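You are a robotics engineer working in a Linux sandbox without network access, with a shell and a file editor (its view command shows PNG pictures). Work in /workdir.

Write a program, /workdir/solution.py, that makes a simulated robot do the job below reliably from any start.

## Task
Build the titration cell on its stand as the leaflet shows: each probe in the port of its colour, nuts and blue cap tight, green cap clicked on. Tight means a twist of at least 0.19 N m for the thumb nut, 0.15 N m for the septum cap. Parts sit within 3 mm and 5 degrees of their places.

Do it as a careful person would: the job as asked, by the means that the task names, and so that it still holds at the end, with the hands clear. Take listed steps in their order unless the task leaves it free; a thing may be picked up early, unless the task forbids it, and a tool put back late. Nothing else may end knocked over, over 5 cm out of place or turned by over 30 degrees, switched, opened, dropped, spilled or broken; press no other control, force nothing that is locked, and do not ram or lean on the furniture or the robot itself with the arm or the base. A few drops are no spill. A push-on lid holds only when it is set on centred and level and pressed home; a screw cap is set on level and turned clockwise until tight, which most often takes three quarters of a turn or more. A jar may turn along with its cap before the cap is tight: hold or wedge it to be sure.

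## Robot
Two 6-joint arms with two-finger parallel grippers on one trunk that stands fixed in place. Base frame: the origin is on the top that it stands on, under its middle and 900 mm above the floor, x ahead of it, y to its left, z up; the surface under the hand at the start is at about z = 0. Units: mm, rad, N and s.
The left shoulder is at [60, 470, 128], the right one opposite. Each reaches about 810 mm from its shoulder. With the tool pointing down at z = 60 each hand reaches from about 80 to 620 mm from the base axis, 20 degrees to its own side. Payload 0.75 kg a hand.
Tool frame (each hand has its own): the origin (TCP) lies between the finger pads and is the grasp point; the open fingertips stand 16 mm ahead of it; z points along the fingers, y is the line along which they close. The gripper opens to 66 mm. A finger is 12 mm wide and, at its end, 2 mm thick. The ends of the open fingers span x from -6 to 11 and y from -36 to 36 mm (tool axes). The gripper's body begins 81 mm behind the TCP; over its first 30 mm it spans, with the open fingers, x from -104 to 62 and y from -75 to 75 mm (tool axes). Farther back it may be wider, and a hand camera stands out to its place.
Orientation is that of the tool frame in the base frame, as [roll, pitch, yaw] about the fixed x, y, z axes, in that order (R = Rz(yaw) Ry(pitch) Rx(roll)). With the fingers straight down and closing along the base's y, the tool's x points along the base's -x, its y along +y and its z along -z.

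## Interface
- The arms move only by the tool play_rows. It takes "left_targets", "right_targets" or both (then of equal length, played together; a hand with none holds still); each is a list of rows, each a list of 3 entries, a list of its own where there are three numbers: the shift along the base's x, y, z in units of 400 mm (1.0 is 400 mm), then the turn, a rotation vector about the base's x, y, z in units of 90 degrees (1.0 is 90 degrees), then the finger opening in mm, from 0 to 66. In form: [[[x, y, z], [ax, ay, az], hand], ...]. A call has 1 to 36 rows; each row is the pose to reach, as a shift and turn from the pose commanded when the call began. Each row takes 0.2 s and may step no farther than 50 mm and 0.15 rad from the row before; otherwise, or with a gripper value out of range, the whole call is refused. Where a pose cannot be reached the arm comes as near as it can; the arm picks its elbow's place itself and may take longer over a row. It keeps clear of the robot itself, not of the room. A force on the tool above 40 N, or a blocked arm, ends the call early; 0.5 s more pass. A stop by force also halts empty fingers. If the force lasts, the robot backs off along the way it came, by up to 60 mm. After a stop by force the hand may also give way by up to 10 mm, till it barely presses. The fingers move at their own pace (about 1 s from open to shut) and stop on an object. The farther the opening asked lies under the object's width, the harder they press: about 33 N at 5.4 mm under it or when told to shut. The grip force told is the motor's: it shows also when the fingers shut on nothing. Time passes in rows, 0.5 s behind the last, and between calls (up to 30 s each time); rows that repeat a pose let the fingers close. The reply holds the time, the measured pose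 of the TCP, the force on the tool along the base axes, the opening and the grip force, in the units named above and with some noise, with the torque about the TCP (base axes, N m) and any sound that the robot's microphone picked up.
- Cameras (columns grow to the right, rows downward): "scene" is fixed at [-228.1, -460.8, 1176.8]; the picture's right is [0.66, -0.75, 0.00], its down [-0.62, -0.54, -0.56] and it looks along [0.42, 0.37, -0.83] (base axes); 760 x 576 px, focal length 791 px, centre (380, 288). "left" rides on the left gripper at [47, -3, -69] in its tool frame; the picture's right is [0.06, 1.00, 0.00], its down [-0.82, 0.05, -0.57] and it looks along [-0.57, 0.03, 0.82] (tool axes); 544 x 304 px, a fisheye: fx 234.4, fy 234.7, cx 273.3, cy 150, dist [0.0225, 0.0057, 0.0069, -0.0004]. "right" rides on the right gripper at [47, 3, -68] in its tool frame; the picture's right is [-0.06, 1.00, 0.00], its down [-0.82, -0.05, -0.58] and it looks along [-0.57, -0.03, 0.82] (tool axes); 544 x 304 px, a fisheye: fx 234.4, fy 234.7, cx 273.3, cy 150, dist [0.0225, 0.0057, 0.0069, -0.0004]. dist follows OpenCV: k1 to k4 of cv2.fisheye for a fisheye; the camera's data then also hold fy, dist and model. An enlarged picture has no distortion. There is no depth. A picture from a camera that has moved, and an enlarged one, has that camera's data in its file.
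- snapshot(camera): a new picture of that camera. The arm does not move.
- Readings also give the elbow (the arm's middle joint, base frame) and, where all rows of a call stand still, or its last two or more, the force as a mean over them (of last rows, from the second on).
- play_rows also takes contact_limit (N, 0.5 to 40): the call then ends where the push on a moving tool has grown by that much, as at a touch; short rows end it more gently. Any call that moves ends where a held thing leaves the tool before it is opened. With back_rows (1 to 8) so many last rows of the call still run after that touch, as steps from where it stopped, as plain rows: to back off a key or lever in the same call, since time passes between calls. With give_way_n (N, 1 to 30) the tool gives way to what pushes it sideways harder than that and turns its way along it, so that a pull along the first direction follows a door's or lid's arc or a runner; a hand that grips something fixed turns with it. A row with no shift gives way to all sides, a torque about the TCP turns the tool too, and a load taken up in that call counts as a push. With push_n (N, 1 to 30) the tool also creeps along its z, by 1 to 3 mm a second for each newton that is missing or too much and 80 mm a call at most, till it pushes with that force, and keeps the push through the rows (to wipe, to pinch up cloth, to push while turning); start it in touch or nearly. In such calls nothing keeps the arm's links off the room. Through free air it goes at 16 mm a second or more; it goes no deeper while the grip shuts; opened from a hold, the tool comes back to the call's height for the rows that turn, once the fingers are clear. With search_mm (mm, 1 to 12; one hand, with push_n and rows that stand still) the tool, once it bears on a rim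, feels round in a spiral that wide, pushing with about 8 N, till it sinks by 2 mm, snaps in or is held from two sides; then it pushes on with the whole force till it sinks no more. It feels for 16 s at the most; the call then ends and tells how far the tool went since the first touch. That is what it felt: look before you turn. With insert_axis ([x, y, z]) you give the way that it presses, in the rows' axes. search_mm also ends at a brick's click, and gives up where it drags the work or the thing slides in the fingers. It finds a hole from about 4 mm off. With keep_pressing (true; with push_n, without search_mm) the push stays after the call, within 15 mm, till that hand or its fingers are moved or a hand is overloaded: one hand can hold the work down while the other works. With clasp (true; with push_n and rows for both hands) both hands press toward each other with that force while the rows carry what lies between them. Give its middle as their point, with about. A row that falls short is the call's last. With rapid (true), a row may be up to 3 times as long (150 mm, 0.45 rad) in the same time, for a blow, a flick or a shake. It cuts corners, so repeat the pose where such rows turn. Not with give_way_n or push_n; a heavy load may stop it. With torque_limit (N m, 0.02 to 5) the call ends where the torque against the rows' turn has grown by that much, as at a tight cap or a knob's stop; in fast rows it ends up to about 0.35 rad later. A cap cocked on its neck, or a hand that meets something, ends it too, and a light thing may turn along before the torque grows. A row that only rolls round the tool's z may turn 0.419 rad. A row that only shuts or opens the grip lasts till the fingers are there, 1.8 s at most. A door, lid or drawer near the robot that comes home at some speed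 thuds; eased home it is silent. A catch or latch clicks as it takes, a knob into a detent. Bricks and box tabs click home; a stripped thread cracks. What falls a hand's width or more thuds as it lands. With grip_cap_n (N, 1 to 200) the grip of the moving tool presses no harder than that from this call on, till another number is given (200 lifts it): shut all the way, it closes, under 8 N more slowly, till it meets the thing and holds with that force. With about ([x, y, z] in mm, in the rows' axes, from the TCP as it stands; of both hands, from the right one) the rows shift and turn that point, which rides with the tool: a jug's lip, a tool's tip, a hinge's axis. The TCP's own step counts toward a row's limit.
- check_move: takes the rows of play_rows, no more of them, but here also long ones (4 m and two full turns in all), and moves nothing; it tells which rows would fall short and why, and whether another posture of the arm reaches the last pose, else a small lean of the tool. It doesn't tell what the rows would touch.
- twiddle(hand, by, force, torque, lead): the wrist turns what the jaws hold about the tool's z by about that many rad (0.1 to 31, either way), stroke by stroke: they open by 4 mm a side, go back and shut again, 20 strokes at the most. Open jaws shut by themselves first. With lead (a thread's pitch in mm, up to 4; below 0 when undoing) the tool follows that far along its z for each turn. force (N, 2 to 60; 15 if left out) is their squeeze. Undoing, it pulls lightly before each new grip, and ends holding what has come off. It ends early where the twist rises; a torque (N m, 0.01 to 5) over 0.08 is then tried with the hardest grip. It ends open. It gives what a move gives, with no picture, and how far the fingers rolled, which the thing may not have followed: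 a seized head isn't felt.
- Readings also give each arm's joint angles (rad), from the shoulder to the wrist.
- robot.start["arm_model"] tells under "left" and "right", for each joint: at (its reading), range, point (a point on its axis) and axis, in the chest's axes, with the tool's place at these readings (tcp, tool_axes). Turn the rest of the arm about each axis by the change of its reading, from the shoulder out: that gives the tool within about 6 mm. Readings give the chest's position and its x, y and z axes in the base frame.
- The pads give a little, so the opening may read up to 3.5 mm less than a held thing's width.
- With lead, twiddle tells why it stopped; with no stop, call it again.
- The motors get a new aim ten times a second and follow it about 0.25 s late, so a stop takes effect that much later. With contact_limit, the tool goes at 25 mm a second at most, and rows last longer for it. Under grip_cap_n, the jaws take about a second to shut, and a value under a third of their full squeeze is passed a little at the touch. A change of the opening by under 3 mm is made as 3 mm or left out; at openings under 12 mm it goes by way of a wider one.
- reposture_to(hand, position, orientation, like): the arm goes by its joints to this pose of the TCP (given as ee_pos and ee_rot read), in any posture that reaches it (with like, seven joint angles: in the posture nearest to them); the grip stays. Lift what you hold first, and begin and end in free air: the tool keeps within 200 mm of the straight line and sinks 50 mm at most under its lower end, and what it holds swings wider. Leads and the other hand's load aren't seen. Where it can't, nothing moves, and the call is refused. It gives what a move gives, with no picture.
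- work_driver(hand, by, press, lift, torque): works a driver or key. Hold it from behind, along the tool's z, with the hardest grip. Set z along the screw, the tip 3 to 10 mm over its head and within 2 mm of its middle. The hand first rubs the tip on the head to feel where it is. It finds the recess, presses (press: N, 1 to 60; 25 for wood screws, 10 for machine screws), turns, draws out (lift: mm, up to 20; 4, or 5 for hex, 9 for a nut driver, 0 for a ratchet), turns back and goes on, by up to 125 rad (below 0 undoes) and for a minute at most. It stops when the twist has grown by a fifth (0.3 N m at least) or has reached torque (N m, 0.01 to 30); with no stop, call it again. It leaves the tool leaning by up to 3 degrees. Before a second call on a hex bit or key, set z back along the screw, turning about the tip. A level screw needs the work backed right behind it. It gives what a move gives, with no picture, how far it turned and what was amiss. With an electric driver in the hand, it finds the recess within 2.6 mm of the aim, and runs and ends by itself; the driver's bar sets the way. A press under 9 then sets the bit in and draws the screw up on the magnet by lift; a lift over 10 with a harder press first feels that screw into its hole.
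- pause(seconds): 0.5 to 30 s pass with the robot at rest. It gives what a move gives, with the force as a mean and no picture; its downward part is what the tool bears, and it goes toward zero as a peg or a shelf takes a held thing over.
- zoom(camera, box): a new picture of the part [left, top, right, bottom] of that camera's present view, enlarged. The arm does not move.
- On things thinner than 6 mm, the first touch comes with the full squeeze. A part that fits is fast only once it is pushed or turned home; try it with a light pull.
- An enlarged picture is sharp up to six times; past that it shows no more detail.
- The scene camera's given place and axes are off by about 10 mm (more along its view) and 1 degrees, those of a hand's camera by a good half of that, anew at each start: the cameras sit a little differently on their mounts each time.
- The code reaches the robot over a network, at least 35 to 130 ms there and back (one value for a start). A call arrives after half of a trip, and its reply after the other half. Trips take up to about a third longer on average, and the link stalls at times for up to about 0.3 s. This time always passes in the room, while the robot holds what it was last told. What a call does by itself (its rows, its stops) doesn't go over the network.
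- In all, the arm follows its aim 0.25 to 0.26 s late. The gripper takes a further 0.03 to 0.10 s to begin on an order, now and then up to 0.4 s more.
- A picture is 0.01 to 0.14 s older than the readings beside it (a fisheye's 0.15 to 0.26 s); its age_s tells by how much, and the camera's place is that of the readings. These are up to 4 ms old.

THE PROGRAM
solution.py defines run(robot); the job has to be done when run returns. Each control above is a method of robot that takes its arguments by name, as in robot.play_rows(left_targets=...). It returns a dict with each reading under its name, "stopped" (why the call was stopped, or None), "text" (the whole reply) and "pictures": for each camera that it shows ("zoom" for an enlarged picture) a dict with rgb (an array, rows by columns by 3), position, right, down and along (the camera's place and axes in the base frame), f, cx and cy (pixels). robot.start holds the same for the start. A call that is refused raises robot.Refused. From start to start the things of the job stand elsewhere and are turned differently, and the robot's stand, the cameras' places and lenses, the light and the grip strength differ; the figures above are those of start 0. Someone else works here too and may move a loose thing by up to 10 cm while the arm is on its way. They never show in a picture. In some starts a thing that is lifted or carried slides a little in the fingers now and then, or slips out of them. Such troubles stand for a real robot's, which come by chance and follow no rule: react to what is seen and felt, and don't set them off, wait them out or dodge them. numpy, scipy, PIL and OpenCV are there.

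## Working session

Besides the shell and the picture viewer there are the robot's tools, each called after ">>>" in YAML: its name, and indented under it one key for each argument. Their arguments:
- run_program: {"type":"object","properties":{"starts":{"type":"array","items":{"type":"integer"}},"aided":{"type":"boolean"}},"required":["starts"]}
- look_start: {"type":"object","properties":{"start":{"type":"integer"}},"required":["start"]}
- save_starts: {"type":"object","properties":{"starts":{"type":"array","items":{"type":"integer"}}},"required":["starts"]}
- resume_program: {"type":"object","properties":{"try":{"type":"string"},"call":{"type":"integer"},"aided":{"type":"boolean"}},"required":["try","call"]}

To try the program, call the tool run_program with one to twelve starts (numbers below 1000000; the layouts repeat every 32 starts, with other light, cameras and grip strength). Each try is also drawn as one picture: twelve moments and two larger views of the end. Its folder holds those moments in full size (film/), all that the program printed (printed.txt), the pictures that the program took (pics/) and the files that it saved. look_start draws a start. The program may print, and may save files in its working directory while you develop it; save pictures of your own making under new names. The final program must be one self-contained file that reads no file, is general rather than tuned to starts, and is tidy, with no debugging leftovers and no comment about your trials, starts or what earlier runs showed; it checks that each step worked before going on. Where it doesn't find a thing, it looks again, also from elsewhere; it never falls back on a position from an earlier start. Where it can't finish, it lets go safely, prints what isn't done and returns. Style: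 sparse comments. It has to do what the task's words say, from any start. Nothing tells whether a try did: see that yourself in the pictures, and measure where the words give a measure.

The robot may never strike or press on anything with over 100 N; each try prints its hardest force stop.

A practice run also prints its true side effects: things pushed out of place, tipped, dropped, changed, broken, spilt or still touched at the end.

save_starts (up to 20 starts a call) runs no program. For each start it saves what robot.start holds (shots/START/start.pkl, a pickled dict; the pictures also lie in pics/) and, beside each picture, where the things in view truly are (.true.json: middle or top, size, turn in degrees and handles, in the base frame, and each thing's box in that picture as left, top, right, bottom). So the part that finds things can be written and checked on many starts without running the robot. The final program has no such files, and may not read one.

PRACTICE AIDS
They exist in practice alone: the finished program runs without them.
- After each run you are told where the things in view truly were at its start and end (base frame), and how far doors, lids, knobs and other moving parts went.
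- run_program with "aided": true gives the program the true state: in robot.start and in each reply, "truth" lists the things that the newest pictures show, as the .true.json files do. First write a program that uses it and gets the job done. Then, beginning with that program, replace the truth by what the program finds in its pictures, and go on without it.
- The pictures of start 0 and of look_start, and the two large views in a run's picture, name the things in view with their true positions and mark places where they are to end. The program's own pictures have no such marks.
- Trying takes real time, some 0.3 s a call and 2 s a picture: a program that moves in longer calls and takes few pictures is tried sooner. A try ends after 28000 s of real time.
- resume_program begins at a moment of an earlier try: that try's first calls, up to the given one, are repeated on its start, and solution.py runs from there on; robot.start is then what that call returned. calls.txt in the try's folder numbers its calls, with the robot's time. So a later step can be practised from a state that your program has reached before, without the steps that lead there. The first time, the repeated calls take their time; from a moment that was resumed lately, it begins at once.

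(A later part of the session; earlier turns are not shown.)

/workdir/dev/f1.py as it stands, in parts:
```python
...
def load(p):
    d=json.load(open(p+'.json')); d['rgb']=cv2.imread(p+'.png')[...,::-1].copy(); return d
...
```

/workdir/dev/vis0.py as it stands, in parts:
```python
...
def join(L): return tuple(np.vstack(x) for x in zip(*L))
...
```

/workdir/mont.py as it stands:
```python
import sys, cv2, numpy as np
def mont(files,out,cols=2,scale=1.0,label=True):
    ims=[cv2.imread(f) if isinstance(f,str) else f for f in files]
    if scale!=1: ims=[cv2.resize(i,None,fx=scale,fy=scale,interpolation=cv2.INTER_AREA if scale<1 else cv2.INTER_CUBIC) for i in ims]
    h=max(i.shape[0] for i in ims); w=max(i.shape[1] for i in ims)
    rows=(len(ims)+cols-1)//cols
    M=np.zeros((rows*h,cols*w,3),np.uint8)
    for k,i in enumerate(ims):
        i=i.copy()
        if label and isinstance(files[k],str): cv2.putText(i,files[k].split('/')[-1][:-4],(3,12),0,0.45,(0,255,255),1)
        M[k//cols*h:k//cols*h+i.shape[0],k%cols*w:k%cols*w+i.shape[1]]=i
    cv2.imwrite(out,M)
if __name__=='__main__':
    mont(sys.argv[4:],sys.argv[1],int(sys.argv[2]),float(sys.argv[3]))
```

```bash
cd /workdir; cat dev/log.py; cat dev/lg.sh dev/sm.sh dev/stack.py; cat src/10_shapes.py | sed -n 1,40p
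```

```text
# ---- development logging
import os, pickle, time, re, traceback
np.set_printoptions(suppress=True, precision=2, linewidth=200)
NAMES={'cell stirrer stand':'stand','centring ring':'centring ring','glass titration cell':'glass','stirring cross':'cross','seal ring':'seal ring','cell head':'head','rubber septum':'septum','drying tube':'drying tube','platinum electrode':'electrode','dosing tip':'dosing tip','drain tube':'drain tube','thumb nut':'nut','septum cap':'blue cap','vent cap':'green cap','probe holder':'rack'}
class D: n=0; truth=[]; f=None; job=None; stop_after=None; resume=None; pic=0; rgb=None; ms=[]; t0=time.time(); calls=[]; focus=None; brief=[]
def note(*a):
    if D.f is None: D.f=open('log.txt','w')
    print('%3d'%D.n,*[('%.2f'%x if isinstance(x,float) else x) for x in a],file=D.f,flush=True)
def tru(th):
    c=[u for u in D.truth if NAMES.get(u['name'])==th.kind]
    if not c: return ''
    u=min(c,key=lambda u:norm(np.array(u['centre'])-th.middle))
    return 'true %s tilt%d z%s est-true %s'%(np.array(u['centre']),u['tilt'],u['foot_top_z'],(th.middle-u['centre']).round(1))
class Proxy:
    def __init__(s,r): s.r=r; s.start=r.start; s.Refused=r.Refused; D.truth=r.start.get('truth',[])
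    def __getattr__(s,name):
        def f(**k):
            D.n+=1; rep=getattr(s.r,name)(**k)
            if rep.get('truth'):
                new=rep['truth']; names={u['name'] for u in new}; D.truth=new+[u for u in D.truth if u['name'] not in names]
            if name in('zoom','snapshot'):
                D.rgb=next(iter(rep['pictures'].values()))['rgb']; D.box=k.get('box')
            else:
                side=k.get('hand') or ('left' if 'left_targets' in k else 'right'); rows=k.get(side+'_targets',[])
                extra=[l for l in rep['text'].split('\n') if not re.match(r'(t|left_.*|right_.*|chest.*|stopped):|\w+ joints allow',l)]
                note('   .',name[:4],side[0],len(rows),'t%.0f'%rep['t'],'p',np.array(rep[side+'_ee_pos']),'F',np.array(rep[side+'_ft_force']),'Mz',rep[side+'_moment'][2],'q%.2f'%rep[side+'_joint angles'][6],'w',rep[side+'_width'],rep[side+'_grasp_force'],rep['stopped'] or '',' | '.join(extra)[:400])
            D.calls.append((name,k,{a:b for a,b in rep.items() if a!='pictures'}))
            return rep
        return f
def wrap_(cls,name,before=None,after=None):
    old=getattr(cls,name)
    def new(self,*a,**k):
        if before: before(self,*a,**k)
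        r=old(self,*a,**k)
        if after: after(self,r,*a,**k)
        return r
    setattr(cls,name,new)
def _tracked(W,ms):
    img=np.ascontiguousarray(D.rgb[...,::-1])
    for m in list(ms.values())+D.ms:
        if m.count<12 or not hasattr(m,'fits') or len(m.fits)!=len(m.points): continue
        for u,f in zip(m.picture.project(m.T,m.points,m.normals)[0],m.fits):
            if (abs(u)<5000).all(): cv2.circle(img,tuple(int(x) for x in np.round(u*16)),10,(0,255,0) if f>.5 else (255,0,255),-1,cv2.LINE_AA,4)
    os.makedirs('ov',exist_ok=True); cv2.putText(img,str(D.n),(3,14),0,.5,(0,0,255),2); cv2.imwrite('ov/%03d.jpg'%D.n,img)
    note('   #',W.source[0],'f%d'%W.picture.f,*['fing%d/%d'%(m.score*100,m.surprise) for m in D.ms],*['%s%d/%d%s'%(t.kind[:4],m.score*100,m.surprise,'' if m.seen else '!(%d)'%(m.shown*100)) for t,m in ms.items() if m.count>=12]); D.ms=[]
    th=D.focus
    if th is not None and th.known:
        s=tru(th)
        if isinstance(th.parent,Frame) and not isinstance(th.parent,Thing) and D.grip is not None: s+=' inhand %s'%(log(D.grip@th.local)*[57,57,57,1,1,1]).round(1)
        note('     ',th.kind,s, '| stand',tru(W['stand'])[-18:])
wrap_(World,'track_all',after=_tracked)
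wrap_(World,'see_fingers',after=lambda W,m:D.ms.append(m))
wrap_(World,'discover',after=lambda W,r,th,*a,**k: r and note('found',th.kind,th.middle,tru(th)))
def _pick(J,arm,th,plan): D.focus,D.grip=th,plan.grip; note('PICK',th.kind,arm.side,'slope %d%s'%(plan.slope,'*'*(plan.hold.care<1)),th.middle.round())
wrap_(Hands,'approach',before=_pick)
wrap_(Hands,'place',before=lambda J,arm,seat,hold:note('PLACE',arm.held.kind,seat.T[:3,3]))
wrap_(Hands,'turn',before=lambda J,th,thread,*a:note('TURN',th.kind,*a))
wrap_(Lookout,'find',before=lambda J,th:note('FIND',th.kind))
def _fit(J,seat):
    J.seat=seat
    note('STEP',seat.kind,'real %.0f cpu %.0f'%(time.time()-D.t0,time.process_time()))
    _save(J)
    if D.stop_after is not None and len(J.todo)<=D.stop_after: raise Trouble('dev stop')
def _save(J):
    pickle.dump(D.calls,open('calls.pkl','wb'))
    keep=J.robot,J.lenses,J.world.picture; J.robot=J.world.picture=None; J.lenses={k:{a:v[a] for a in('f','cx','cy')} for k,v in J.lenses.items()}
    for a in J.arms.values(): a.robot=None
    for t in J.world.things: t.shape=None
    import sys,io
    class P(pickle.Pickler):
        def persistent_id(s,o):
            if o is GROUND: return 'GROUND'
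            if isinstance(o,type) and globals().get(o.__name__) is o: return o.__name__
    with open('ck_%03d.pkl'%D.n,'wb') as f: P(f).dump(J)
    for t in J.world.things: t.shape=SHAPES[t.kind]
    J.robot,J.lenses,J.world.picture=keep
    for a in J.arms.values(): a.robot=J.robot
wrap_(Job,'fit',before=_fit)
for _n in('bring_stand','bring_rack','return_rack'): wrap_(Job,_n,before=lambda J,*a,**k:_save(J))
wrap_(Hands,'slide',before=lambda J,g:(setattr(D,'W',J.world),note('SLIDE',(g-J.world['rack'].T)[:2,3])))
wrap_(Arm,'haul',before=lambda a,g,*k:note('HAUL',pose_miss(a.limb.tool.T,g)[3:],tru(D.W['stand'])),after=lambda a,r,g,*k:note('HAULED',pose_miss(a.limb.tool.T,g)[3:],tru(D.W['stand'])))
wrap_(Hands,'pull',before=lambda J,d:setattr(D,'W',J.world))
def _trouble(self,*a): Exception.__init__(self,*a); note('trouble',*a)
Trouble.__init__=_trouble
def _place(J,arm,seat,hold): D.seat=seat; D.arm=arm
wrap_(Hands,'place',before=_place)
def _off(tag):
    return lambda arm,*a,**k: arm.held and note(tag,D.seat.offset(arm.held)[2])
wrap_(Arm,'press',before=_off('entered'))
wrap_(Arm,'feel_for_hole',before=_off('FEEL'),after=lambda a,r,n:_off('entered')(a))
wrap_(Arm,'relax',before=_off('seated'))
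def _look(J,r,*a,**k): D.sights=getattr(D,'sights',[])[-1:]+[r]
wrap_(Lookout,'look',after=_look)
wrap_(Hands,'inspect',after=lambda J,r,arm,th:note('ended',[(th in s.seen,th in s.missed) for s in D.sights],log(inv(J.seat.local)@th.local)*(57,57,57,1,1,1)))
wrap_(Arm,'screw',after=lambda a,r,*k:note('turned',r[0]/2/np.pi,r[1]))
_plan_drag=plan_drag
def plan_drag(W,*a):
    d=_plan_drag(W,*a); st=W['stand']
    if d: note('DRAG',d.rod[:2].round(),d.shift[:2],[t.kind for t in d.blocking],st.T[:2,3].round(),round(yaw_of(st.T)/DEG))
    return d
_oldfit=Job.fit
def _skipfit(J,seat):
    try: return _oldfit(J,seat)
    except Trouble as t:
        note('SKIPPED',seat.kind,t)
        if not getattr(D,'skip',0) or any(a.held for a in J.arms.values()) or 'dev stop' in str(t) or seat.thread: raise
Job.fit=_skipfit
def load_job(path,robot):
    class U(pickle.Unpickler):
        def persistent_load(s,i): return globals()[i]
    J=U(open(path,'rb')).load(); J.robot=robot; J.world.source=None
    for a in J.arms.values(): a.robot=robot
    for t in J.world.things: t.shape=SHAPES[t.kind]
    J.seats=seats(J.world); J.todo=[next(n for n in J.seats if n.kind==s.kind and norm(n.nominal[:2,3]-vars(s).get('local',vars(s).get('nominal'))[:2,3])<1) for s in J.todo]
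    return J
_run=run
def run(robot):
    robot=Proxy(robot)
    try:
        if D.resume:
            D.n=int(D.resume.split('_')[-1][:-4]); J=load_job(D.resume,robot)
            try:
                J.work()
            except Trouble as t: print('Stopped:',t)
            print('left',J.finish())
        else: _run(robot)
    except Exception: note(traceback.format_exc()); print(traceback.format_exc()[-600:])
    print('calls',D.n,'cpu %.0f real %.0f'%(time.process_time(),time.time()-D.t0),*D.brief)
    pickle.dump(D.calls,open('calls.pkl','wb'))
#!/bin/bash
# usage: lg.sh RUN FROM TO [width]
awk -v a=$2 -v b=$3 '$1+0>=a && $1+0<=b && $1 ~ /^[0-9]+$/' /workdir/runs/$1/log.txt | sed -e 's/left joints allow.*//; s/right joints allow.*//; s/  */ /g; s/\[ /[/g; s/ \]/]/g' | cut -c1-${4:-210}
#!/bin/bash
# usage: sm.sh RUN...   short summary
for r in "$@"; do echo "== $r: $(tr '\n' ' ' < /workdir/runs/$r/printed.txt | cut -c1-300)"; grep -E 'DRAG|trouble|SKIP|FIND|FEEL|entered|seated|ended|turned|heard|PICK|Error' /workdir/runs/$r/log.txt | python3 -c "
import sys,re
out=[];last=''
for l in sys.stdin:
    l=re.sub(r'\s+',' ',l).strip(); n,l=l.split(' ',1)
    if l==last: continue
    last=l
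    if l.startswith('PICK'): m=re.match(r'PICK (.*) (l|r)\w+ slope (\S+)',l); out.append('\n %s %s %s%s'%(n,m[1],m[2],m[3]))
    elif l.startswith('entered'): out.append('e%.0f'%float(l.split()[1]))
    elif l.startswith('seated'): out.append('s%.1f'%float(l.split()[1]))
    elif l.startswith('ended'):
        f=re.findall(r'\((\w)\w+, (\w)\w+\)',l); v=[float(x) for x in l[l.rindex('[')+1:-1].split()]
        out.append('<%s t%.1f a%.1f z%.1f>'%(''.join('+' if a=='T' else '-' if b=='T' else '.' for a,b in f),(v[0]**2+v[1]**2)**.5,(v[3]**2+v[4]**2)**.5,v[5]))
    elif 'heard' in l: out.append('HEARD:'+l.split('heard: ')[1][:12])
    elif l.startswith('turned'): out.append('T'+l[7:13])
    else: out.append('[%s %s]'%(n,l[:90]))
print(' '.join(out).replace(' \n',';').replace('\n',';'))
"; done
import pickle,sys,numpy as np
for run in sys.argv[1:]:
    calls=pickle.load(open('/workdir/runs/%s/calls.pkl'%run,'rb')); st={}; last=None; print(run)
    for n,(name,k,rep) in enumerate(calls,1):
        if name not in('zoom','snapshot'): continue
        now={u['name']:np.array(u['centre']) for u in rep.get('truth') or []}
        st.update(now)
        s=st.get('cell stirrer stand')
        if s is None or 'cell stirrer stand' not in now: continue
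        o=[]
        for nm,z in(('centring ring',46),('glass titration cell',79),('stirring cross',48),('seal ring',119)):
            o.append('%s(%d,%d)'%(nm[:4],*(now[nm]-s)[:2]) if nm in now and abs(now[nm][2]-z)<2 and np.hypot(*(now[nm]-s)[:2])<15 else '')
        line=(tuple(s[:2]),o)
        if any(o) and (last is None or line[0]!=last[0] or any(a and a!=b for a,b in zip(o,last[1]))):
            print('  ',n,s[:2],*o)
            last=(line[0],[a or b for a,b in zip(o,last[1] if last else o)])
# ---------------------------------------------------------------- shapes

def tint(r, g, b, enough):
    """Colour step from outside to inside of an edge, scaled so that 1 is a clear edge."""
    return np.array([r, g, b]) / enough


RED, ORANGE = tint(1, -.5, -.5, .09), tint(1, -.2, -.8, .09)
YELLOW, GREEN = tint(.55, .45, -1, .09), tint(-.8, 1, -.2, .06)
BLUE, BEIGE = tint(-.7, -.3, 1, .07), tint(.55, .45, -1, .016)
BLACK, GREY = tint(-1, -1, -1, .27), tint(-1, -1, -1, .15)
STEEL, SLATE = tint(-1, -.9, -.5, .1), tint(-1, -.8, .6, .06)
WHITE, GLASS = tint(1, 1, 1, .07), tint(-1, .85, 0, .02)


def circle(radius, z, at=(0, 0), n=48):
    a = np.arange(n) * 2 * np.pi / n
    return np.c_[at[0] + radius * np.cos(a), at[1] + radius * np.sin(a), np.full(n, float(z))]


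def rim(radius, z, colour, at=(0, 0), out=(1, 0), faces=((0, 1), (0, -1))):
    """Edge samples of a circle, by default a painted one. Directions are (outward, upward)."""
    n = int(np.clip(radius * 3, 16, 96))
    radial = circle(1, 0, n=n)
    out, n1, n2 = (unit(radial * r + EZ * up) for r, up in (out, *faces))
    return np.stack([circle(radius, z, at, n), cross(EZ, radial) * 8 * radius / n, out, n1, n2,
                     np.tile(colour, (n, 1))], 1)


class Solid:
    """A convex body, perhaps with a bore. Each edge sample holds its point, its stretch of
    the edge, the outward direction, the normals of its two faces and its colour step."""

    def __init__(self, corners, colour=None, rough=None, bore=0, lip=(0, 0), at=(0, 0)):
        self.corners = np.array(corners if rough is None else rough, float)
        self.colour, self.bore, self.at = colour, bore, np.array(at)
        self.hull = ConvexHull(self.corners)
        self.planes = np.unique(self.hull.equations.round(5), axis=0)
        self.low, self.high = self.corners.min(0), self.corners.max(0)
        self.middle = (self.low + self.high) / 2
```

```bash
cd /workdir; dev/lg.sh 033_start5 764 782 260; python - <<'E'
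import pickle,numpy as np
calls=pickle.load(open('runs/033_start5/calls.pkl','rb'))
for n in range(768,782):
    name,k,rep=calls[n-1]
    t=[(u['name'],u['centre'],u['tilt']) for u in rep.get('truth') or [] if u['name'] in('drying tube','vent cap','cell stirrer stand')]
    print(n,name,t, rep.get('left_width'),rep.get('right_width'))
E
ls runs/033_start5/film runs/033_start5/ov | tail -30
```

```text
764 . play l 5 t1435 p [452.7 161. 18.1] F [0.9 -1.2 2.9] Mz 0.00 q-0.12 w 43.20 0.10 
765 . play l 1 t1436 p [453.2 161.2 17.7] F [1. -1. 6.1] Mz 0.01 q-0.11 w 24.10 25.00 
765 PLACE green cap [302.03 171.55 196.98]
766 . play l 8 t1439 p [453. 161.5 85.5] F [1.2 0. -3.7] Mz 0.00 q-0.12 w 24.10 25.00 
767 # s f791 rack100/1 head77/0 elec68/0 drai79/0 dosi71/0 dryi73/0 blue95/0 gree100/1 nut100/0 nut79/0 nut87/0 stan71/0
767 green cap true [450. 163. 77.] tilt0 z[68.0, 87.0] est-true [1.2 -4.7 0.5] inhand [-0. 0.2 0. -0.3 -0.6 0.3] | stand e [0.9 -3.5 1.2]
768 . play l 13 t1442 p [305.3 175.5 251.3] F [4.6 -6. 2.7] Mz 0.01 q-0.28 w 24.10 25.00 
769 # l f419 rack100/1 head82/1 drai73/0 dosi61/0 dryi71/1 blue87/0 gree94/2 nut58/0 nut87/1 stan82/1
769 green cap true [301. 177. 243.] tilt1 z[233.0, 252.0] est-true [0.3 -4.1 -0.1] inhand [0. 0.2 -0. -0.4 0.3 0.7] | stand e [0.8 -3.5 1.2]
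770 . play l 4 t1444 p [305.6 173.2 233.6] F [3.4 -6.2 2.5] Mz 0.02 q-0.28 w 24.10 24.90 
771 # s f3302 head91/0 elec68/0 drai92/0 dosi72/0 dryi85/0 blue95/0 gree100/2 nut100/0 nut100/0 nut96/0
771 green cap true [301. 174. 225.] tilt0 z[216.0, 235.0] est-true [1.1 -2.9 0.1] inhand [-0. 0. -0. -0.3 0.2 0.2] | stand e [0.8 -3.5 1.2]
772 # l f337 rack100/3 head87/1 drai79/0 dosi57/0 dryi75/0 blue82/0 gree88/0 nut66/0 nut82/0 stan77/1
772 green cap true [301. 174. 225.] tilt0 z[216.0, 235.0] est-true [0.5 -3.3 -0.1] inhand [-0. -0. -0. -0.2 0.2 0.4] | stand e [0.8 -3.5 1.2]
773 . play l 3 t1446 p [306. 174.1 228.1] F [0.2 -0.6 2.2] Mz 0.05 q-0.28 w 24.10 25.00 
774 . play l 5 t1448 p [306. 173.6 216.4] F [-0.8 -1.8 4.] Mz -0.01 q-0.28 w 24.10 25.80 
774 entered 1.67
775 . play l 9 t1450 p [305.6 174.8 212.7] F [3.8 -2. 20.8] Mz 0.03 q-0.28 w 23.80 24.80 heard: snap
775 seated -1.92
776 . play l 2 t1451 p [305.5 174.8 212.7] F [0.7 0. 0.2] Mz -0.03 q-0.28 w 23.80 24.50 
777 . play l 1 t1452 p [305.3 174.4 212.7] F [2.2 -3. 1.2] Mz 0.02 q-0.28 w 32.60 0.00 
778 . play l 5 t1454 p [305.1 175.2 250.6] F [-4.4 4. -3.5] Mz 0.02 q-0.28 w 32.60 0.10 
779 # l f286 fing94/0 rack93/0 head84/0 elec36/3!(36) drai71/0 dosi55/0 dryi22/0!(92) blue89/0 gree4/0!(100) nut78/0 nut89/1 nut74/0 stan85/0
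779 green cap true [327. 113. 151.] tilt90 z[133.0, 168.0] est-true [-25. 58.5 55.5] | stand e [0.8 -3.5 1.2]
780 # s f3929 head72/0 elec68/0 drai100/0 dosi95/0 dryi0/0!(50) blue95/1 gree1/0!(100) nut100/0 nut86/0
780 green cap true [327. 113. 151.] tilt90 z[133.0, 168.0] est-true [-25. 58.5 55.5] | stand e [0.8 -3.5 1.3]
781 # l f286 fing94/0 rack92/0 head84/0 elec36/3!(36) drai67/0 dosi54/0!(100) dryi23/0!(92) blue87/0 gree14/5!(100) nut80/0 nut85/0 nut71/0 stan79/0
781 green cap true [327. 113. 151.] tilt90 z[133.0, 168.0] est-true [-25. 58.5 55.5] | stand e [0.8 -3.5 1.3]
782 # s f3929 head71/0 elec69/0 drai100/0 dosi95/0 dryi0/0!(50) blue95/1 gree1/0!(100) nut100/0 nut87/0
782 green cap true [327. 113. 151.] tilt90 z[133.0, 168.0] est-true [-25. 58.5 55.5] | stand e [0.8 -3.5 1.3]
768 play_rows [('cell stirrer stand', [278.0, 157.0, 77.0], 0), ('drying tube', [302.0, 175.0, 166.0], 0), ('vent cap', [301.0, 177.0, 243.0], 0)] 24.1 24.5
769 zoom [('cell stirrer stand', [278.0, 157.0, 77.0], 0), ('drying tube', [302.0, 175.0, 166.0], 0), ('vent cap', [301.0, 177.0, 243.0], 1)] None None
770 play_rows [('cell stirrer stand', [278.0, 157.0, 77.0], 0), ('drying tube', [302.0, 175.0, 166.0], 0), ('vent cap', [301.0, 174.0, 225.0], 0)] 24.1 24.5
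771 zoom [('cell stirrer stand', [278.0, 157.0, 77.0], 0), ('drying tube', [302.0, 175.0, 166.0], 0), ('vent cap', [301.0, 174.0, 225.0], 0)] None None
772 zoom [('cell stirrer stand', [278.0, 157.0, 77.0], 0), ('drying tube', [302.0, 175.0, 166.0], 0), ('vent cap', [301.0, 174.0, 225.0], 0)] None None
773 play_rows [('cell stirrer stand', [278.0, 157.0, 77.0], 0), ('drying tube', [302.0, 175.0, 166.0], 0), ('vent cap', [301.0, 175.0, 220.0], 0)] 24.1 24.5
774 play_rows [('cell stirrer stand', [278.0, 157.0, 77.0], 0), ('drying tube', [302.0, 175.0, 166.0], 0), ('vent cap', [302.0, 175.0, 208.0], 0)] 24.1 24.5
775 play_rows [('cell stirrer stand', [278.0, 157.0, 77.0], 0), ('drying tube', [301.0, 175.0, 166.0], 0), ('vent cap', [301.0, 175.0, 207.0], 0)] 23.8 24.5
776 play_rows [('cell stirrer stand', [278.0, 157.0, 77.0], 0), ('drying tube', [301.0, 175.0, 166.0], 0), ('vent cap', [301.0, 175.0, 207.0], 0)] 23.8 24.5
777 play_rows [('cell stirrer stand', [278.0, 157.0, 77.0], 0), ('drying tube', [300.0, 174.0, 167.0], 4), ('vent cap', [297.0, 173.0, 208.0], 4)] 32.6 24.5
778 play_rows [('cell stirrer stand', [278.0, 157.0, 77.0], 0), ('drying tube', [311.0, 150.0, 151.0], 90), ('vent cap', [327.0, 113.0, 151.0], 90)] 32.6 24.5
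779 zoom [('cell stirrer stand', [278.0, 157.0, 77.0], 0), ('drying tube', [311.0, 150.0, 151.0], 90), ('vent cap', [327.0, 113.0, 151.0], 90)] None None
780 zoom [('cell stirrer stand', [278.0, 157.0, 77.0], 0), ('drying tube', [311.0, 150.0, 151.0], 90), ('vent cap', [327.0, 113.0, 151.0], 90)] None None
781 zoom [('cell stirrer stand', [278.0, 157.0, 77.0], 0), ('drying tube', [311.0, 150.0, 151.0], 90), ('vent cap', [327.0, 113.0, 151.0], 90)] None None
943.jpg
945.jpg
947.jpg
949.jpg
951.jpg
954.jpg
955.jpg
956.jpg
957.jpg
960.jpg
962.jpg
965.jpg
968.jpg
970.jpg
972.jpg
975.jpg
976.jpg
977.jpg
978.jpg
979.jpg
982.jpg
984.jpg
987.jpg
989.jpg
991.jpg
993.jpg
995.jpg
996.jpg
997.jpg
998.jpg
```

```bash
cd /workdir; python - <<'E'
import pickle,numpy as np,glob
for r in sorted(glob.glob('runs/03[23]_*')):
    calls=pickle.load(open(r+'/calls.pkl','rb'))
    for n,(name,k,rep) in enumerate(calls):
        if 'snap' in rep.get('heard',''):
            side='left' if 'left_targets' in k else 'right'
            o=[]
            for m in range(n-1,n+5):
                nm,kk,rp=calls[m]
                if nm!='play_rows': continue
                t={u['name']:u for u in rp.get('truth') or []}
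                if 'vent cap' in t and 'drying tube' in t:
                    o.append('%s t%d w%.0f p%s F%s'%(np.array(t['vent cap']['centre']).astype(int),t['drying tube']['tilt'],rp[side+'_width'],np.round(rp[side+'_ee_pos'],1),np.round(rp[side+'_ft_force']).astype(int)))
            print(r,n+1,side,np.round(rep[side+'_ee_rot'],2));print('    '+'\n    '.join(o[1:]))
E
```

```text
runs/032_start0 774 left [3.12 0.21 2.34]
    [432 141 207] t5 w24 p[431.9 134.8 219. ] F[ 2 -2 21]
    [432 141 207] t5 w24 p[431.8 135.1 219.4] F[0 1 0]
    [436 137 207] t0 w33 p[431.7 135.1 219.7] F[ 0 -1  0]
    [436 137 207] t0 w33 p[431.6 135.1 259. ] F[-7  6 -4]
runs/032_start14 739 left [3.12 0.18 2.23]
    [329 208 207] t2 w24 p[331.6 208.1 213.6] F[ 3 -2 21]
    [330 208 208] t2 w24 p[331.8 208.3 214. ] F[-4  4 -3]
    [332 206 207] t0 w33 p[331.8 208.3 213.9] F[0 0 1]
    [332 206 207] t0 w33 p[331.4 208.8 247. ] F[-1  1 -3]
runs/032_start17 909 right [-3.13  0.17 -2.39]
    [ 391 -187  207] t2 w24 p[ 391.5 -189.4  211.1] F[ 4  2 18]
    [ 390 -187  207] t3 w24 p[ 391.1 -189.9  211. ] F[-3 -2 -4]
    [ 393 -185  207] t0 w33 p[ 391.4 -190.1  211.3] F[-2 -1 -1]
    [ 393 -185  207] t0 w33 p[ 391.2 -189.7  248.1] F[-3 -3 -5]
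runs/032_start3 814 right [ 3.14  0.01 -2.96]
    [ 509 -379  207] t1 w24 p[ 510.9 -378.   216.3] F[ 8  3 20]
    [ 509 -379  208] t1 w24 p[ 510.5 -378.1  217.8] F[-5  0 -5]
    [ 511 -379  207] t0 w33 p[ 510.8 -378.6  217.9] F[-2  0 -1]
    [ 511 -379  207] t0 w33 p[ 511.2 -378.7  253.6] F[-4  0 -2]
runs/032_start4 946 right [-3.12  0.17 -2.76]
    [ 435 -284  207] t3 w24 p[ 436.3 -286.4  217.4] F[ 2  0 19]
    [ 435 -285  208] t3 w24 p[ 436.2 -287.   218. ] F[-1  0 -2]
    [ 438 -284  207] t1 w33 p[ 436.5 -287.4  218.2] F[-2  0 -2]
    [ 438 -284  207] t1 w33 p[ 437.6 -288.6  256.6] F[-6 -2 -5]
runs/033_start1 748 left [3.09 0.4  2.32]
    [288 199 207] t3 w24 p[291.1 200.3 216.2] F[ 6 -1 26]
    [288 200 207] t3 w24 p[291.4 200.5 216.3] F[-1  4 -1]
    [291 198 207] t0 w33 p[290.3 199.3 216.5] F[-1  3 -1]
    [291 198 207] t0 w33 p[290.  199.  251.8] F[ 0 -1 -3]
runs/033_start10 708 right [-3.1   0.05 -2.09]
    [298 -72 207] t2 w24 p[297.4 -60.5 215.3] F[ 5  5 23]
    [298 -72 207] t2 w24 p[297.5 -60.8 215.5] F[1 2 2]
    [299 -70 207] t0 w33 p[297.3 -60.7 215.6] F[1 2 0]
    [299 -70 207] t0 w33 p[297.8 -60.9 255.1] F[-4 -8 -4]
runs/033_start12 666 left [3.13 0.4  1.97]
    [295  75 207] t6 w24 p[291.1  73.1 214.9] F[ 0 -3 24]
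    [295  75 207] t6 w24 p[291.2  73.2 215.3] F[0 0 0]
    [298  67 207] t0 w33 p[291.2  73.1 215.3] F[0 1 0]
    [298  67 207] t0 w33 p[291.4  73.  252.7] F[ 1  1 -4]
runs/033_start13 663 left [3.1  0.73 2.05]
    [230 190 207] t5 w24 p[234.7 194.4 210.5] F[ 3 -4 28]
    [231 190 207] t5 w24 p[234.8 194.5 210.6] F[ 2 -1  0]
    [234 184 207] t0 w33 p[234.8 194.5 210.6] F[ 0 -1  0]
    [234 184 207] t0 w33 p[235.8 196.6 247.6] F[-1  0 -4]
runs/033_start15 974 right [ 3.13  0.04 -1.46]
    [ 505 -275  207] t2 w24 p[ 503.4 -273.5  216.6] F[ 8  5 20]
    [ 505 -275  208] t2 w24 p[ 502.9 -273.6  217.6] F[-3  0 -5]
    [ 506 -273  207] t0 w33 p[ 503.1 -274.1  217.7] F[3 1 1]
    [ 506 -273  207] t0 w33 p[ 502.2 -274.5  255.7] F[-8 -3 -5]
runs/033_start18 760 left [3.05 0.61 1.94]
    [233 177 207] t7 w24 p[233.4 180.3 202.4] F[ 2 -2 17]
    [233 177 207] t7 w24 p[233.5 180.4 202.5] F[ 1 -1  2]
    [239 169 207] t0 w34 p[233.2 180.2 202.5] F[ 2 -2  1]
    [239 169 207] t0 w34 p[233.7 181.5 249. ] F[ 0 -1 -4]
runs/033_start36 905 right [-3.13  0.17 -2.8 ]
    [ 436 -284  207] t1 w24 p[ 437.5 -286.8  215.2] F[ 5  1 23]
    [ 436 -284  207] t1 w24 p[ 437.5 -286.8  215.3] F[1 0 2]
    [ 438 -284  207] t0 w33 p[ 437.3 -286.4  215.4] F[1 0 1]
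    [ 438 -284  207] t0 w33 p[ 437.2 -285.3  250.4] F[-6 -3 -4]
runs/033_start5 775 left [ 3.12 -0.02  1.97]
    [301 175 207] t0 w24 p[305.6 174.8 212.7] F[ 4 -2 21]
    [301 175 207] t0 w24 p[305.5 174.8 212.7] F[1 0 0]
    [297 173 208] t4 w33 p[305.3 174.4 212.7] F[ 2 -3  1]
    [327 113 151] t90 w33 p[305.1 175.2 250.6] F[-4  4 -4]
runs/033_start6 716 left [-3.12 -0.03  2.12]
    [326 173 207] t0 w24 p[328.  176.4 215.6] F[ 1 -3 21]
    [326 173 207] t0 w24 p[327.9 176.5 215.7] F[-3  3 -3]
    [326 173 207] t0 w33 p[328.  176.4 215.8] F[-2  2 -1]
    [326 173 207] t0 w33 p[328.1 176.3 252.7] F[-4  5 -4]
runs/033_start7 749 right [-3.12  0.25 -1.94]
    [249  -3 207] t3 w24 p[244.6   7.  219.6] F[ 4  8 24]
    [249  -3 207] t4 w24 p[244.5   6.6 219.9] F[1 1 0]
    [251   1 207] t0 w33 p[244.7   6.6 220. ] F[1 2 0]
    [251   1 207] t0 w33 p[244.6   7.5 262.1] F[-4 -7 -4]
runs/033_start9 699 left [-3.11 -0.    2.37]
    [353 164 207] t0 w24 p[353.1 164.2 215.3] F[ 3 -5 24]
    [353 164 207] t0 w24 p[353.  164.2 215.5] F[ 3 -2  2]
    [353 164 207] t0 w32 p[353.1 164.  215.5] F[ 4 -4  2]
    [353 164 207] t0 w32 p[353.  164.3 252.9] F[-5  5 -4]
```

```bash
cd /workdir; dev/lg.sh 033_start11 0 50 250 | grep -v '\. play' ; cat dev/rp.py
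```

```text
 7 # s f758
 7 found rack [296.25 -44.09 37.25] 
 7 found seal ring [156.28 594.98 6.] true [158. 601. 6.] tilt0 z[0.0, 12.0] est-true [-1.7 -6. -0.]
 7 found centring ring [218.7 438.45 7.99] true [222. 445. 8.] tilt0 z[0.0, 16.0] est-true [-3.3 -6.6 -0.]
 7 found glass [357.82 223.67 40.65] true [363. 233. 41.] tilt0 z[0.0, 82.0] est-true [-5.2 -9.3 -0.3]
 7 found blue cap [110.65 -152.38 10.6] true [119. -142. 11.] tilt0 z[0.0, 21.0] est-true [-8.3 -10.4 -0.4]
 7 found septum [445.68 -155.65 7.] true [454. -141. 7.] tilt0 z[0.0, 14.0] est-true [-8.3 -14.6 -0.]
 7 found nut [231.28 -244.03 8.5] true [240. -231. 9.] tilt0 z[0.0, 17.0] est-true [-8.7 -13. -0.5]
 7 found nut [441.41 -201.29 8.5] true [240. -231. 9.] tilt0 z[0.0, 17.0] est-true [201.4 29.7 -0.5]
 7 found cross [102.56 53.45 5.75] true [109. 62. 6.] tilt0 z[0.0, 12.0] est-true [-6.4 -8.6 -0.3]
 8 # s f1517 rack97/1 elec98/0 drai100/0 dosi95/0 dryi74/0 nut91/0 sept100/1 glas85/1 cros90/0
 9 # s f1517 rack97/0 elec98/0 drai100/0 dosi96/0 dryi74/0 blue100/0 nut100/0 nut93/0 sept98/0 glas100/0!(9) cros71/1
 10 # s f1517 rack100/0 seal84/1 cent99/0 glas87/0
 11 # s f1517 cent100/0 cros92/1
 13 # l f260 fing97/5 seal100/2!(20) cent99/2 glas38/5!(56)
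 13 found head [436.26 591.08 15.99] true [432. 601. 16.] tilt0 z[0.0, 32.0] est-true [4.3 -9.9 -0.]
 15 # l f260 fing99/0
 17 # l f260 fing96/0 rack96/9 head94/2 seal97/2 cent99/2 glas62/0
 17 found stand [180.56 202.08 76.61] true [182. 206. 77.] tilt0 z[0.0, 153.0] est-true [-1.4 -3.9 -0.4]
 19 # l f260 fing100/0 rack98/2 elec94/1 drai100/1 dosi100/1 dryi71/1 nut72/11 sept98/2 glas52/0
 21 # l f260 fing82/0 rack94/6 elec98/0 drai100/0 dosi100/0 dryi77/0 blue100/0 nut100/0 nut100/0 sept100/2 cros73/6
 21 found nut [50.65 -86.27 8.5] true [55. -82. 9.] tilt0 z[0.0, 17.0] est-true [-4.3 -4.3 -0.5]
 23 # l f260 fing100/0 rack100/3 cent96/1!(12) nut100/0 nut100/0 stan72/1 glas60/1 cros37/1!(100)
 27 # r f260 fing100/5 nut100/0
 29 # r f260 fing97/0
 31 # r f260 fing100/0 rack93/2 elec99/4 dosi100/0 nut100/0 nut88/24 sept100/11
 33 # r f260 fing99/0 rack92/4 head74/0 elec96/0 drai100/2 dosi100/0 dryi78/0 nut86/11 sept100/7 glas73/2
 35 # r f260 fing74/0 rack93/6 head77/0 elec100/3 drai100/0 dosi100/0 seal100/2 dryi78/0 cent100/1 stan66/2 glas82/0 cros41/9!(100)
 37 # r f260 fing99/0 rack94/1 elec100/0 dosi100/0 dryi93/1 blue74/1 nut98/1 nut100/0 sept99/3 cros48/4!(77)
 40 # s f758 rack100/0 elec83/3 drai100/1 dosi100/1 seal90/0 dryi69/0 cent100/0 blue100/0 nut96/0 nut92/5 nut100/1 sept66/1 glas81/0 cros83/0
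 41 # s f3387 rack82/4 elec96/0 drai100/1 dosi96/1 dryi79/1 nut57/0 sept100/3 glas98/1
 43 # l f260 fing100/0 rack98/1 elec97/1 drai100/1 dosi100/0 dryi75/0 nut67/5 sept81/8 glas52/0
 45 # l f260 fing78/0 rack95/1 elec97/0 drai100/0 dosi100/0 dryi76/0 blue100/0 nut100/0 nut100/4 nut97/0 sept100/0 cros48/2!(100)
 47 # l f260 fing98/0 rack97/1 drai100/1 cent98/3 nut97/0 nut100/0 stan72/2 glas67/1 cros35/0!(100)
 50 # l f260 fing100/0
"""Offline replay of a run folder with its own solution.py, from a checkpoint."""
import pickle,json,glob,os,sys,cv2,numpy as np,tempfile,types
sys.path.insert(0,'/workdir')
from mont import mont
class End(BaseException): pass
def files(run):
    folder='/workdir/runs/'+run; calls=pickle.load(open(folder+'/calls.pkl','rb'))
    fs=sorted([f for f in glob.glob(folder+'/pics/*.png') if int(os.path.basename(f).split('_')[0])>0],key=lambda f:int(os.path.basename(f).split('_')[0]))
    idx=[n for n,c in enumerate(calls,1) if c[0] in('zoom','snapshot')]
    assert len(fs)==len(idx),(len(fs),len(idx))
    return calls,dict(zip(idx,fs))
def picture(f):
    d=json.load(open(f[:-4]+'.json')); d['rgb']=cv2.imread(f)[...,::-1].copy(); return d
def replay(run,ck,hook,upto=10**9,patch=None):
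    """hook(ns,job,n) is called before each call n+1, that is after call n has been digested."""
    folder='/workdir/runs/'+run; calls,pics=files(run); os.chdir(tempfile.mkdtemp())
    mod=types.ModuleType('solution'); sys.modules['solution']=mod; ns=mod.__dict__
    exec(compile(open(folder+'/solution.py').read(),'solution','exec'),ns); ns['_save']=lambda J:None
    if patch: patch(ns)
    D=ns['D']; D.n=ck; box={}
    class R:
        start={'truth':[]}; Refused=type('Refused',(Exception,),{})
        def __getattr__(s,name):
            def f(**k):
                n=D.n; hook(ns,box['J'],n-1)
                if n>min(upto,len(calls)): raise End
                c=calls[n-1]; assert c[0]==name,(n,name,c[0]); rep=dict(c[2])
                if n in pics: rep['pictures']={'zoom' if name=='zoom' else k['camera']:picture(pics[n])}
                return rep
            return f
    box['J']=ns['load_job']('%s/ck_%03d.pkl'%(folder,ck),ns['Proxy'](R()))
    try: box['J'].work()
    except End: pass
    return ns,box['J']
```

```bash
cd /workdir; sed -n 40,150p src/10_shapes.py; cat src/25_robot.py | sed -n 1,130p; ls shots | head -50
```

```text
        self.middle = (self.low + self.high) / 2
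        self.radius = norm(self.corners - self.middle, axis=1).max()
        self.edges = np.zeros((0, 6, 3))
        if colour is not None:
            self.edges = np.concatenate([self.sample_edges(ConvexHull(corners)), *self.lips(lip)])

    def sample_edges(self, hull):
        face = np.repeat(np.arange(len(hull.simplices)), 3)
        side = np.tile(np.arange(3), len(hull.simplices))
        other = hull.neighbors[face, side]
        n1, n2 = hull.equations[face, :3], hull.equations[other, :3]
        a, b = (hull.points[hull.simplices[face, (side + k) % 3]] for k in (1, 2))
        rows = np.flatnonzero((face < other) & (dot(n1, n2) < 1 - 1e-6))
        count = np.ceil(norm(b - a, axis=1)[rows] / np.clip(self.radius / 16, 1.2, 12))
        share = np.concatenate([(np.arange(c) + .5) / c for c in count])[:, None]
        i = np.repeat(rows, count.astype(int))
        stretch = (b - a)[i] / np.repeat(count, count.astype(int))[:, None]
        return np.stack([a[i] + share * (b - a)[i], stretch, unit(n1 + n2)[i],
                         n1[i], n2[i], np.tile(self.colour, (len(i), 1))], 1)

    def lips(self, bevels):
        """The edges of the bore's bevels at its lower and upper end."""
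        return [rim(self.bore + wider, z, self.colour, self.at, np.add(*faces), faces)
                for end, up, bevel in zip((self.low[2], self.high[2]), (-1, 1), bevels) if self.bore
                for wider, z, *faces in ((0, end - up * bevel, (-1, 0), (-1, up)),
                                         (bevel, end, (-1, up), (0, up)))]

    def hides(self, points, eye, grow, behind=False):
        """Which lines from the points to the eye pass through the body."""
        ray = eye - points
        depth = points @ self.planes[:, :3].T + self.planes[:, 3] - grow
        rate = ray @ self.planes[:, :3].T
        t = -depth / np.where(abs(rate) < 1e-9, 1e-9, rate)
        enter = np.maximum(np.where(rate < 0, t, -9).max(1), np.where(behind, -9, 0))
        leave = np.minimum(np.where(rate >= 0, t, 9).min(1), 1)
        hit = enter < leave
        if self.bore:
            ends = [norm(points[:, :2] + ray[:, :2] * t[:, None] - self.at, axis=1)
                    for t in (enter, leave)]
            hit &= np.maximum(*ends) > self.bore - grow + (grow < 0) * .6
        return hit

    def distance(self, points):
        """How far the points lie outside the body (at least), below zero inside it."""
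        out = (points @ self.planes[:, :3].T + self.planes[:, 3]).max(1)
        return np.maximum(out, self.bore - norm(points[:, :2] - self.at, axis=1)) if self.bore else out

    def surface(self, step):
        out = []
        for a, b, c in self.corners[self.hull.simplices]:
            n = int(max(norm(a - b), norm(b - c), norm(c - a)) / step * 1.5) + 1
            i, j = np.nonzero(np.add.outer(np.arange(n + 1), np.arange(n + 1)) <= n)
            out.append(a + np.outer(i / n, b - a) + np.outer(j / n, c - a))
        out = np.vstack([self.corners, *out])
        if self.bore:
            out = out[norm(out[:, :2] - self.at, axis=1) > self.bore]
        return out[np.unique((out / step).round(), axis=0, return_index=True)[1]]


def lathe(profile, colour=None, at=(0, 0), **more):
    fine, rough = (np.vstack([circle(r, z, at, n) for r, z in profile])
                   for n in (48, 24 if profile[0][0] > 20 else 12))
    return Solid(fine, colour, rough, at=at, **more)


def drum(radius, z0, z1, bevel, colour=None, **more):
    return lathe([(radius - bevel, z0), (radius, z0 + bevel), (radius, z1 - bevel),
                  (radius - bevel, z1)], colour, **more)


def block(xs, ys, zs, colour=None, bevel=0.0, place=np.eye(4)):
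    corners = np.array(list(product(xs, ys, zs)), float)
    inward = np.sign(corners.mean(0) - corners) * bevel
    return Solid(carry(place, np.vstack([corners + inward * (1 - e) for e in np.eye(3)])), colour)


class Shape:
    """Solids and painted edges. turn is the angle after which it looks alike (0: round)."""

    def __init__(self, solids, marks=(), turn=0.0, trim=None):
        self.solids, self.turn = solids, turn
        self.edges = np.concatenate([s.edges for s in solids] + list(marks))
        if trim:
            self.edges = self.edges[trim(self.edges[:, 0])]
        self.corners = np.vstack([s.corners for s in solids])
        self.middle = (self.corners.min(0) + self.corners.max(0)) / 2
        self.radius = norm(self.corners - self.middle, axis=1).max()
        self.width, self.height = 2 * self.corners[:, 0].max(), self.corners[:, 2].max()

    @cache
    def surface(self, step):
        return np.vstack([solid.surface(step) for solid in self.solids])

    def distance(self, points):
        return np.min([solid.distance(points) for solid in self.solids], axis=0)

    def outline(self, eye, most):
        """Visible edge points, the normals of their planes of sight, their colour steps."""
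        point, along, out, n1, n2, colour = self.edges.transpose(1, 0, 2)
        sight = unit(eye - point)
        keep = np.flatnonzero(dot(n1, sight) * dot(n2, sight) < 0)
        length = np.cumsum(norm(cross(along[keep], sight[keep]), axis=1))
        keep = keep[np.unique(np.searchsorted(length, np.linspace(0, length[-1:].sum(), most)[1:-1]))] \
            if len(keep) else keep
        for solid in self.solids:
            alike = (colour[keep] == solid.colour).all(1) & (dot(n1[keep], n2[keep]) > -.99)
            keep = keep[~solid.hides(point[keep], eye, -.35, alike)]
        normal = unit(cross(along[keep], sight[keep]))
        return point[keep], normal * np.sign(dot(normal, out[keep]))[:, None], colour[keep]


# ---------------------------------------------------------------- the robot's build

SIDES = {"left": 1, "right": -1}
SIGNS = {"left": np.array([-1, 1, 1, -1, 1, -1]), "right": np.ones(6)}
AXES = np.array([EZ, EY, EY, EZ, EY, EZ])
LINKS = np.array([(0, 0, 0), (0, 0, 0), (59.55, 0, 300), (0, 0, 200), (0, 0, 100), (0, 0, 199.8)])
# The joints' range for the left arm. The robot's body limits the waist; a straight wrist is singular.
LOWEST = np.array([-1.335, -1.7, .4, -2.5, .2, -2.95])
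HIGHEST = np.array([1.13, 1.19, 3.0, 2.5, 2.1, 2.95])
SPARE = np.array([.025, .1, .2, .1, .14, .15])
DOWN = np.diag([-1.0, 1, -1, 1])
TIP = 16.0


def shoulder(side):
    return np.array([60.0, 470.0 * SIDES[side], 128.0])


def chain(side, q):
    frames, T = [], pose(shoulder(side))
    for link, axis, angle in zip(LINKS, AXES, q):
        T = T @ pose(link, axis * angle)
        frames.append(T)
    return np.array(frames)


def joint_twists(frames, about=np.zeros(3)):
    axes = (frames[:, :3, :3] @ AXES[:, :, None])[..., 0]
    return np.vstack([axes.T, cross(axes, about - frames[:, :3, 3]).T])


def gravity_load(frames):
    """The torque (N m) that the arm's own weight puts on each joint."""
    load = np.zeros(6)
    for link, at, newtons in ((1, (20, 0, 200), 8), (2, (0, 0, 150), 6), (5, (-8, 0, -130), 9)):
        load[:link + 1] -= joint_twists(frames, carry(frames[link], at))[5, :link + 1] * newtons / 1000
    return load


def solve_joints(side, T):
    """Joint angles with the elbow up, or None out of reach."""
    x, y, z = carry(T, [0, 0, -LINKS[5, 2]]) - shoulder(side)
    upper, fore, crook = norm(LINKS[2]), 300.0, np.arctan2(LINKS[2, 0], LINKS[2, 2])
    bend = (x * x + y * y + z * z - upper ** 2 - fore ** 2) / (2 * upper * fore)
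    if abs(bend) >= 1:
        return None
    bend, waist = np.arccos(bend), np.arctan2(y, x)
    lean = np.arctan2(np.hypot(x, y), z) - np.arctan2(fore * np.sin(bend), upper + fore * np.cos(bend))
    R = (rot(EZ * waist) @ rot(EY * (lean + bend)))[:3, :3].T @ T[:3, :3]
    twist, pitch = np.arctan2(R[1, 2], R[0, 2]), np.arccos(np.clip(R[2, 2], -1, 1))
    roll = yaw_of((rot(EZ * twist) @ rot(EY * pitch))[:3, :3].T @ R)
    return np.array([waist, lean - crook, bend + crook, twist, pitch, roll])


def pose_miss(T, goal):
    """Turn and shift from T to goal, in the base's axes."""
    return np.concatenate([log(goal @ inv(T))[:3], goal[:3, 3] - T[:3, 3]])


def follow(side, q, goal, part=np.eye(4), any_yaw=False):
    """Joint angles near q that bring part, a pose in the tool frame, to goal."""
    scale = np.array([200, 200, 0 if any_yaw else 200, 1, 1, 1])
    for _ in range(3):
        frames = chain(side, q)
        T = frames[-1] @ part
        miss = pose_miss(T, goal)
        if any_yaw:
            miss[:3] = swing(T[:3, 2], goal[:3, 2])
        J = joint_twists(frames, T[:3, 3]) * scale[:, None]
        q = q + np.linalg.solve(J.T @ J + np.eye(6) * 9, J.T @ (miss * scale))
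    return q


def reach(side, place):
    return norm((place - shoulder(side))[..., :2], axis=-1)


def joint_travel(a, b):
    """About how far (mm) any part of the arm goes between two postures."""
    turn = b - a
    return norm(turn * (550, 450, 330, 200, 150, 110))


def posture(side, radius, bearing, z, tilt=0.0, roll=0.0):
    """Joint angles for a tool that leans outward from the shoulder by tilt."""
    place = shoulder(side) * (1, 1, 0) + polar(radius, bearing, z)
    return solve_joints(side, pose(place, EZ * bearing) @ rot(-EY * tilt) @ DOWN @ rot(EZ * roll))


def finger(width, side, back=-30):
    """A finger from its tip back to z = back."""
    tip = np.array([(x, y, TIP) for x in (-1.5, 8.6) for y in (-.12, 1.08)])
    root = np.array([(x, y, -30) for x in (-18.2, 18.4) for y in (4.6, 19.8)])
    corners = np.vstack([tip, tip + (root - tip) * (TIP - back) / (TIP + 30)])
    return (corners + EY * width / 2) * (1, side, 1)


def fingertips(width):
    return Shape([Solid(finger(width, side), BLACK) for side in (1, -1)], trim=lambda p: p[:, 2] > -22)


@cache
def finger_shapes(width):
    roots = [block((-22, 22), side * (width / 2 + np.array([7, 27])), (-76, -50)) for side in (1, -1)]
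    return Shape([Solid(finger(width, side, -52)) for side in (1, -1)] + roots)


def strut(a, b, radius):
    a, b = np.array(a, float), np.array(b, float)
    ends = np.vstack([circle(radius, z, n=8) for z in (0, norm(b - a))])
    return Solid(carry(pose(a, swing(EZ, b - a)), ends))


def slab(outline, half):
    return Solid([(x, y, z) for x, z in outline for y in (-half, half)])


# The fingers' rail, the wrist, the motor with the box behind it, and the fisheye on its stalk.
HAND = Shape([slab([(-18, -75), (18, -75), (24, -97), (-28, -97)], 75), drum(41, -205, -131, 1),
              slab([(30, -96), (-38, -84), (-105, -93), (-115, -117), (-75, -135), (12, -131)], 23),
              slab([(17, -82), (17, -89), (50, -92), (62, -82), (52, -71)], 12)])
FOREARM = Shape([block((-28, 28), (-48, 48), (-30, 70)), block((-25, 25), (-34, 34), (70, 315))])
UPPER_ARM = Shape([block((-30, 30), (-55, 55), (-25, 60)), block((-20, 20), (-25, 25), (60, 270)),
                   block((-20, 85), (-42, 42), (270, 325))])
FOOT = Shape([lathe([(112, 0), (112, 22), (72, 45), (66, 180)], at=(8, 0)),
              block((-205, -60), (-48, 48), (0, 45))])
MAST = Shape([drum(48, 0, 75, 1, at=(8, 0)), strut((8, 0, 60), (-153, 5, 568), 26),
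              strut((-153, 5, 568), (-105, 10, 690), 45), block((-160, -40), (-85, 95), (650, 740))])


0
1
10
11
12
13
14
15
16
17
18
19
2
3
4
5
6
7
8
9
```

```bash
cd /workdir; python mont.py tmp/m.png 2 1.0 runs/033_start11/ov/040.jpg runs/033_start11/ov/017.jpg runs/033_start11/ov/035.jpg runs/033_start11/ov/047.jpg; python - <<'E'
import pickle,numpy as np
np.set_printoptions(suppress=True,precision=2)
for s in range(20):
    d=pickle.load(open('shots/%d/start.pkl'%s,'rb'))['pictures']['scene']
    print(s,np.array(d['position']),np.array(d['along']),round(d['f']))
E
```

```text
0 [-228.1 -460.8 1176.8] [ 0.42  0.37 -0.83] 791
1 [ -26.5  396.6 1125.1] [ 0.19 -0.29 -0.94] 498
2 [-104.7 -342.2  924.1] [ 0.44  0.29 -0.85] 592
3 [1174.4 -663.1 1141.8] [-0.46  0.44 -0.77] 791
4 [1073.1 -526.9  957.9] [-0.43  0.41 -0.8 ] 602
5 [-469.7 -291.2  692.6] [ 0.75  0.36 -0.56] 791
6 [-370.4 -621.3  522.3] [ 0.74  0.57 -0.37] 675
7 [-48.1 643.5 957. ] [ 0.33 -0.55 -0.76] 590
8 [-284.  -422.5 1170.5] [ 0.43  0.42 -0.8 ] 791
9 [-344.1 -557.4 1044.6] [ 0.5   0.49 -0.72] 791
10 [-324.5  456.6  815.7] [ 0.57 -0.47 -0.68] 639
11 [-289.1  872.2 1237.2] [ 0.35 -0.47 -0.81] 759
12 [-130.2  784.2 1175.5] [ 0.34 -0.49 -0.8 ] 716
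13 [-313.4  880.1 1139.3] [ 0.37 -0.54 -0.76] 791
14 [  54.2   64.4 1067.5] [ 0.3   0.07 -0.95] 774
15 [1044.2  609.2  677.7] [-0.42 -0.67 -0.61] 662
16 [-424.4 1074.4  827.1] [ 0.52 -0.68 -0.51] 791
17 [1152.6  742.  1081.6] [-0.43 -0.52 -0.74] 791
18 [-604.7 -728.4  650. ] [ 0.65  0.63 -0.42] 791
19 [-172.1  927.1 1163.5] [ 0.28 -0.65 -0.71] 791
```

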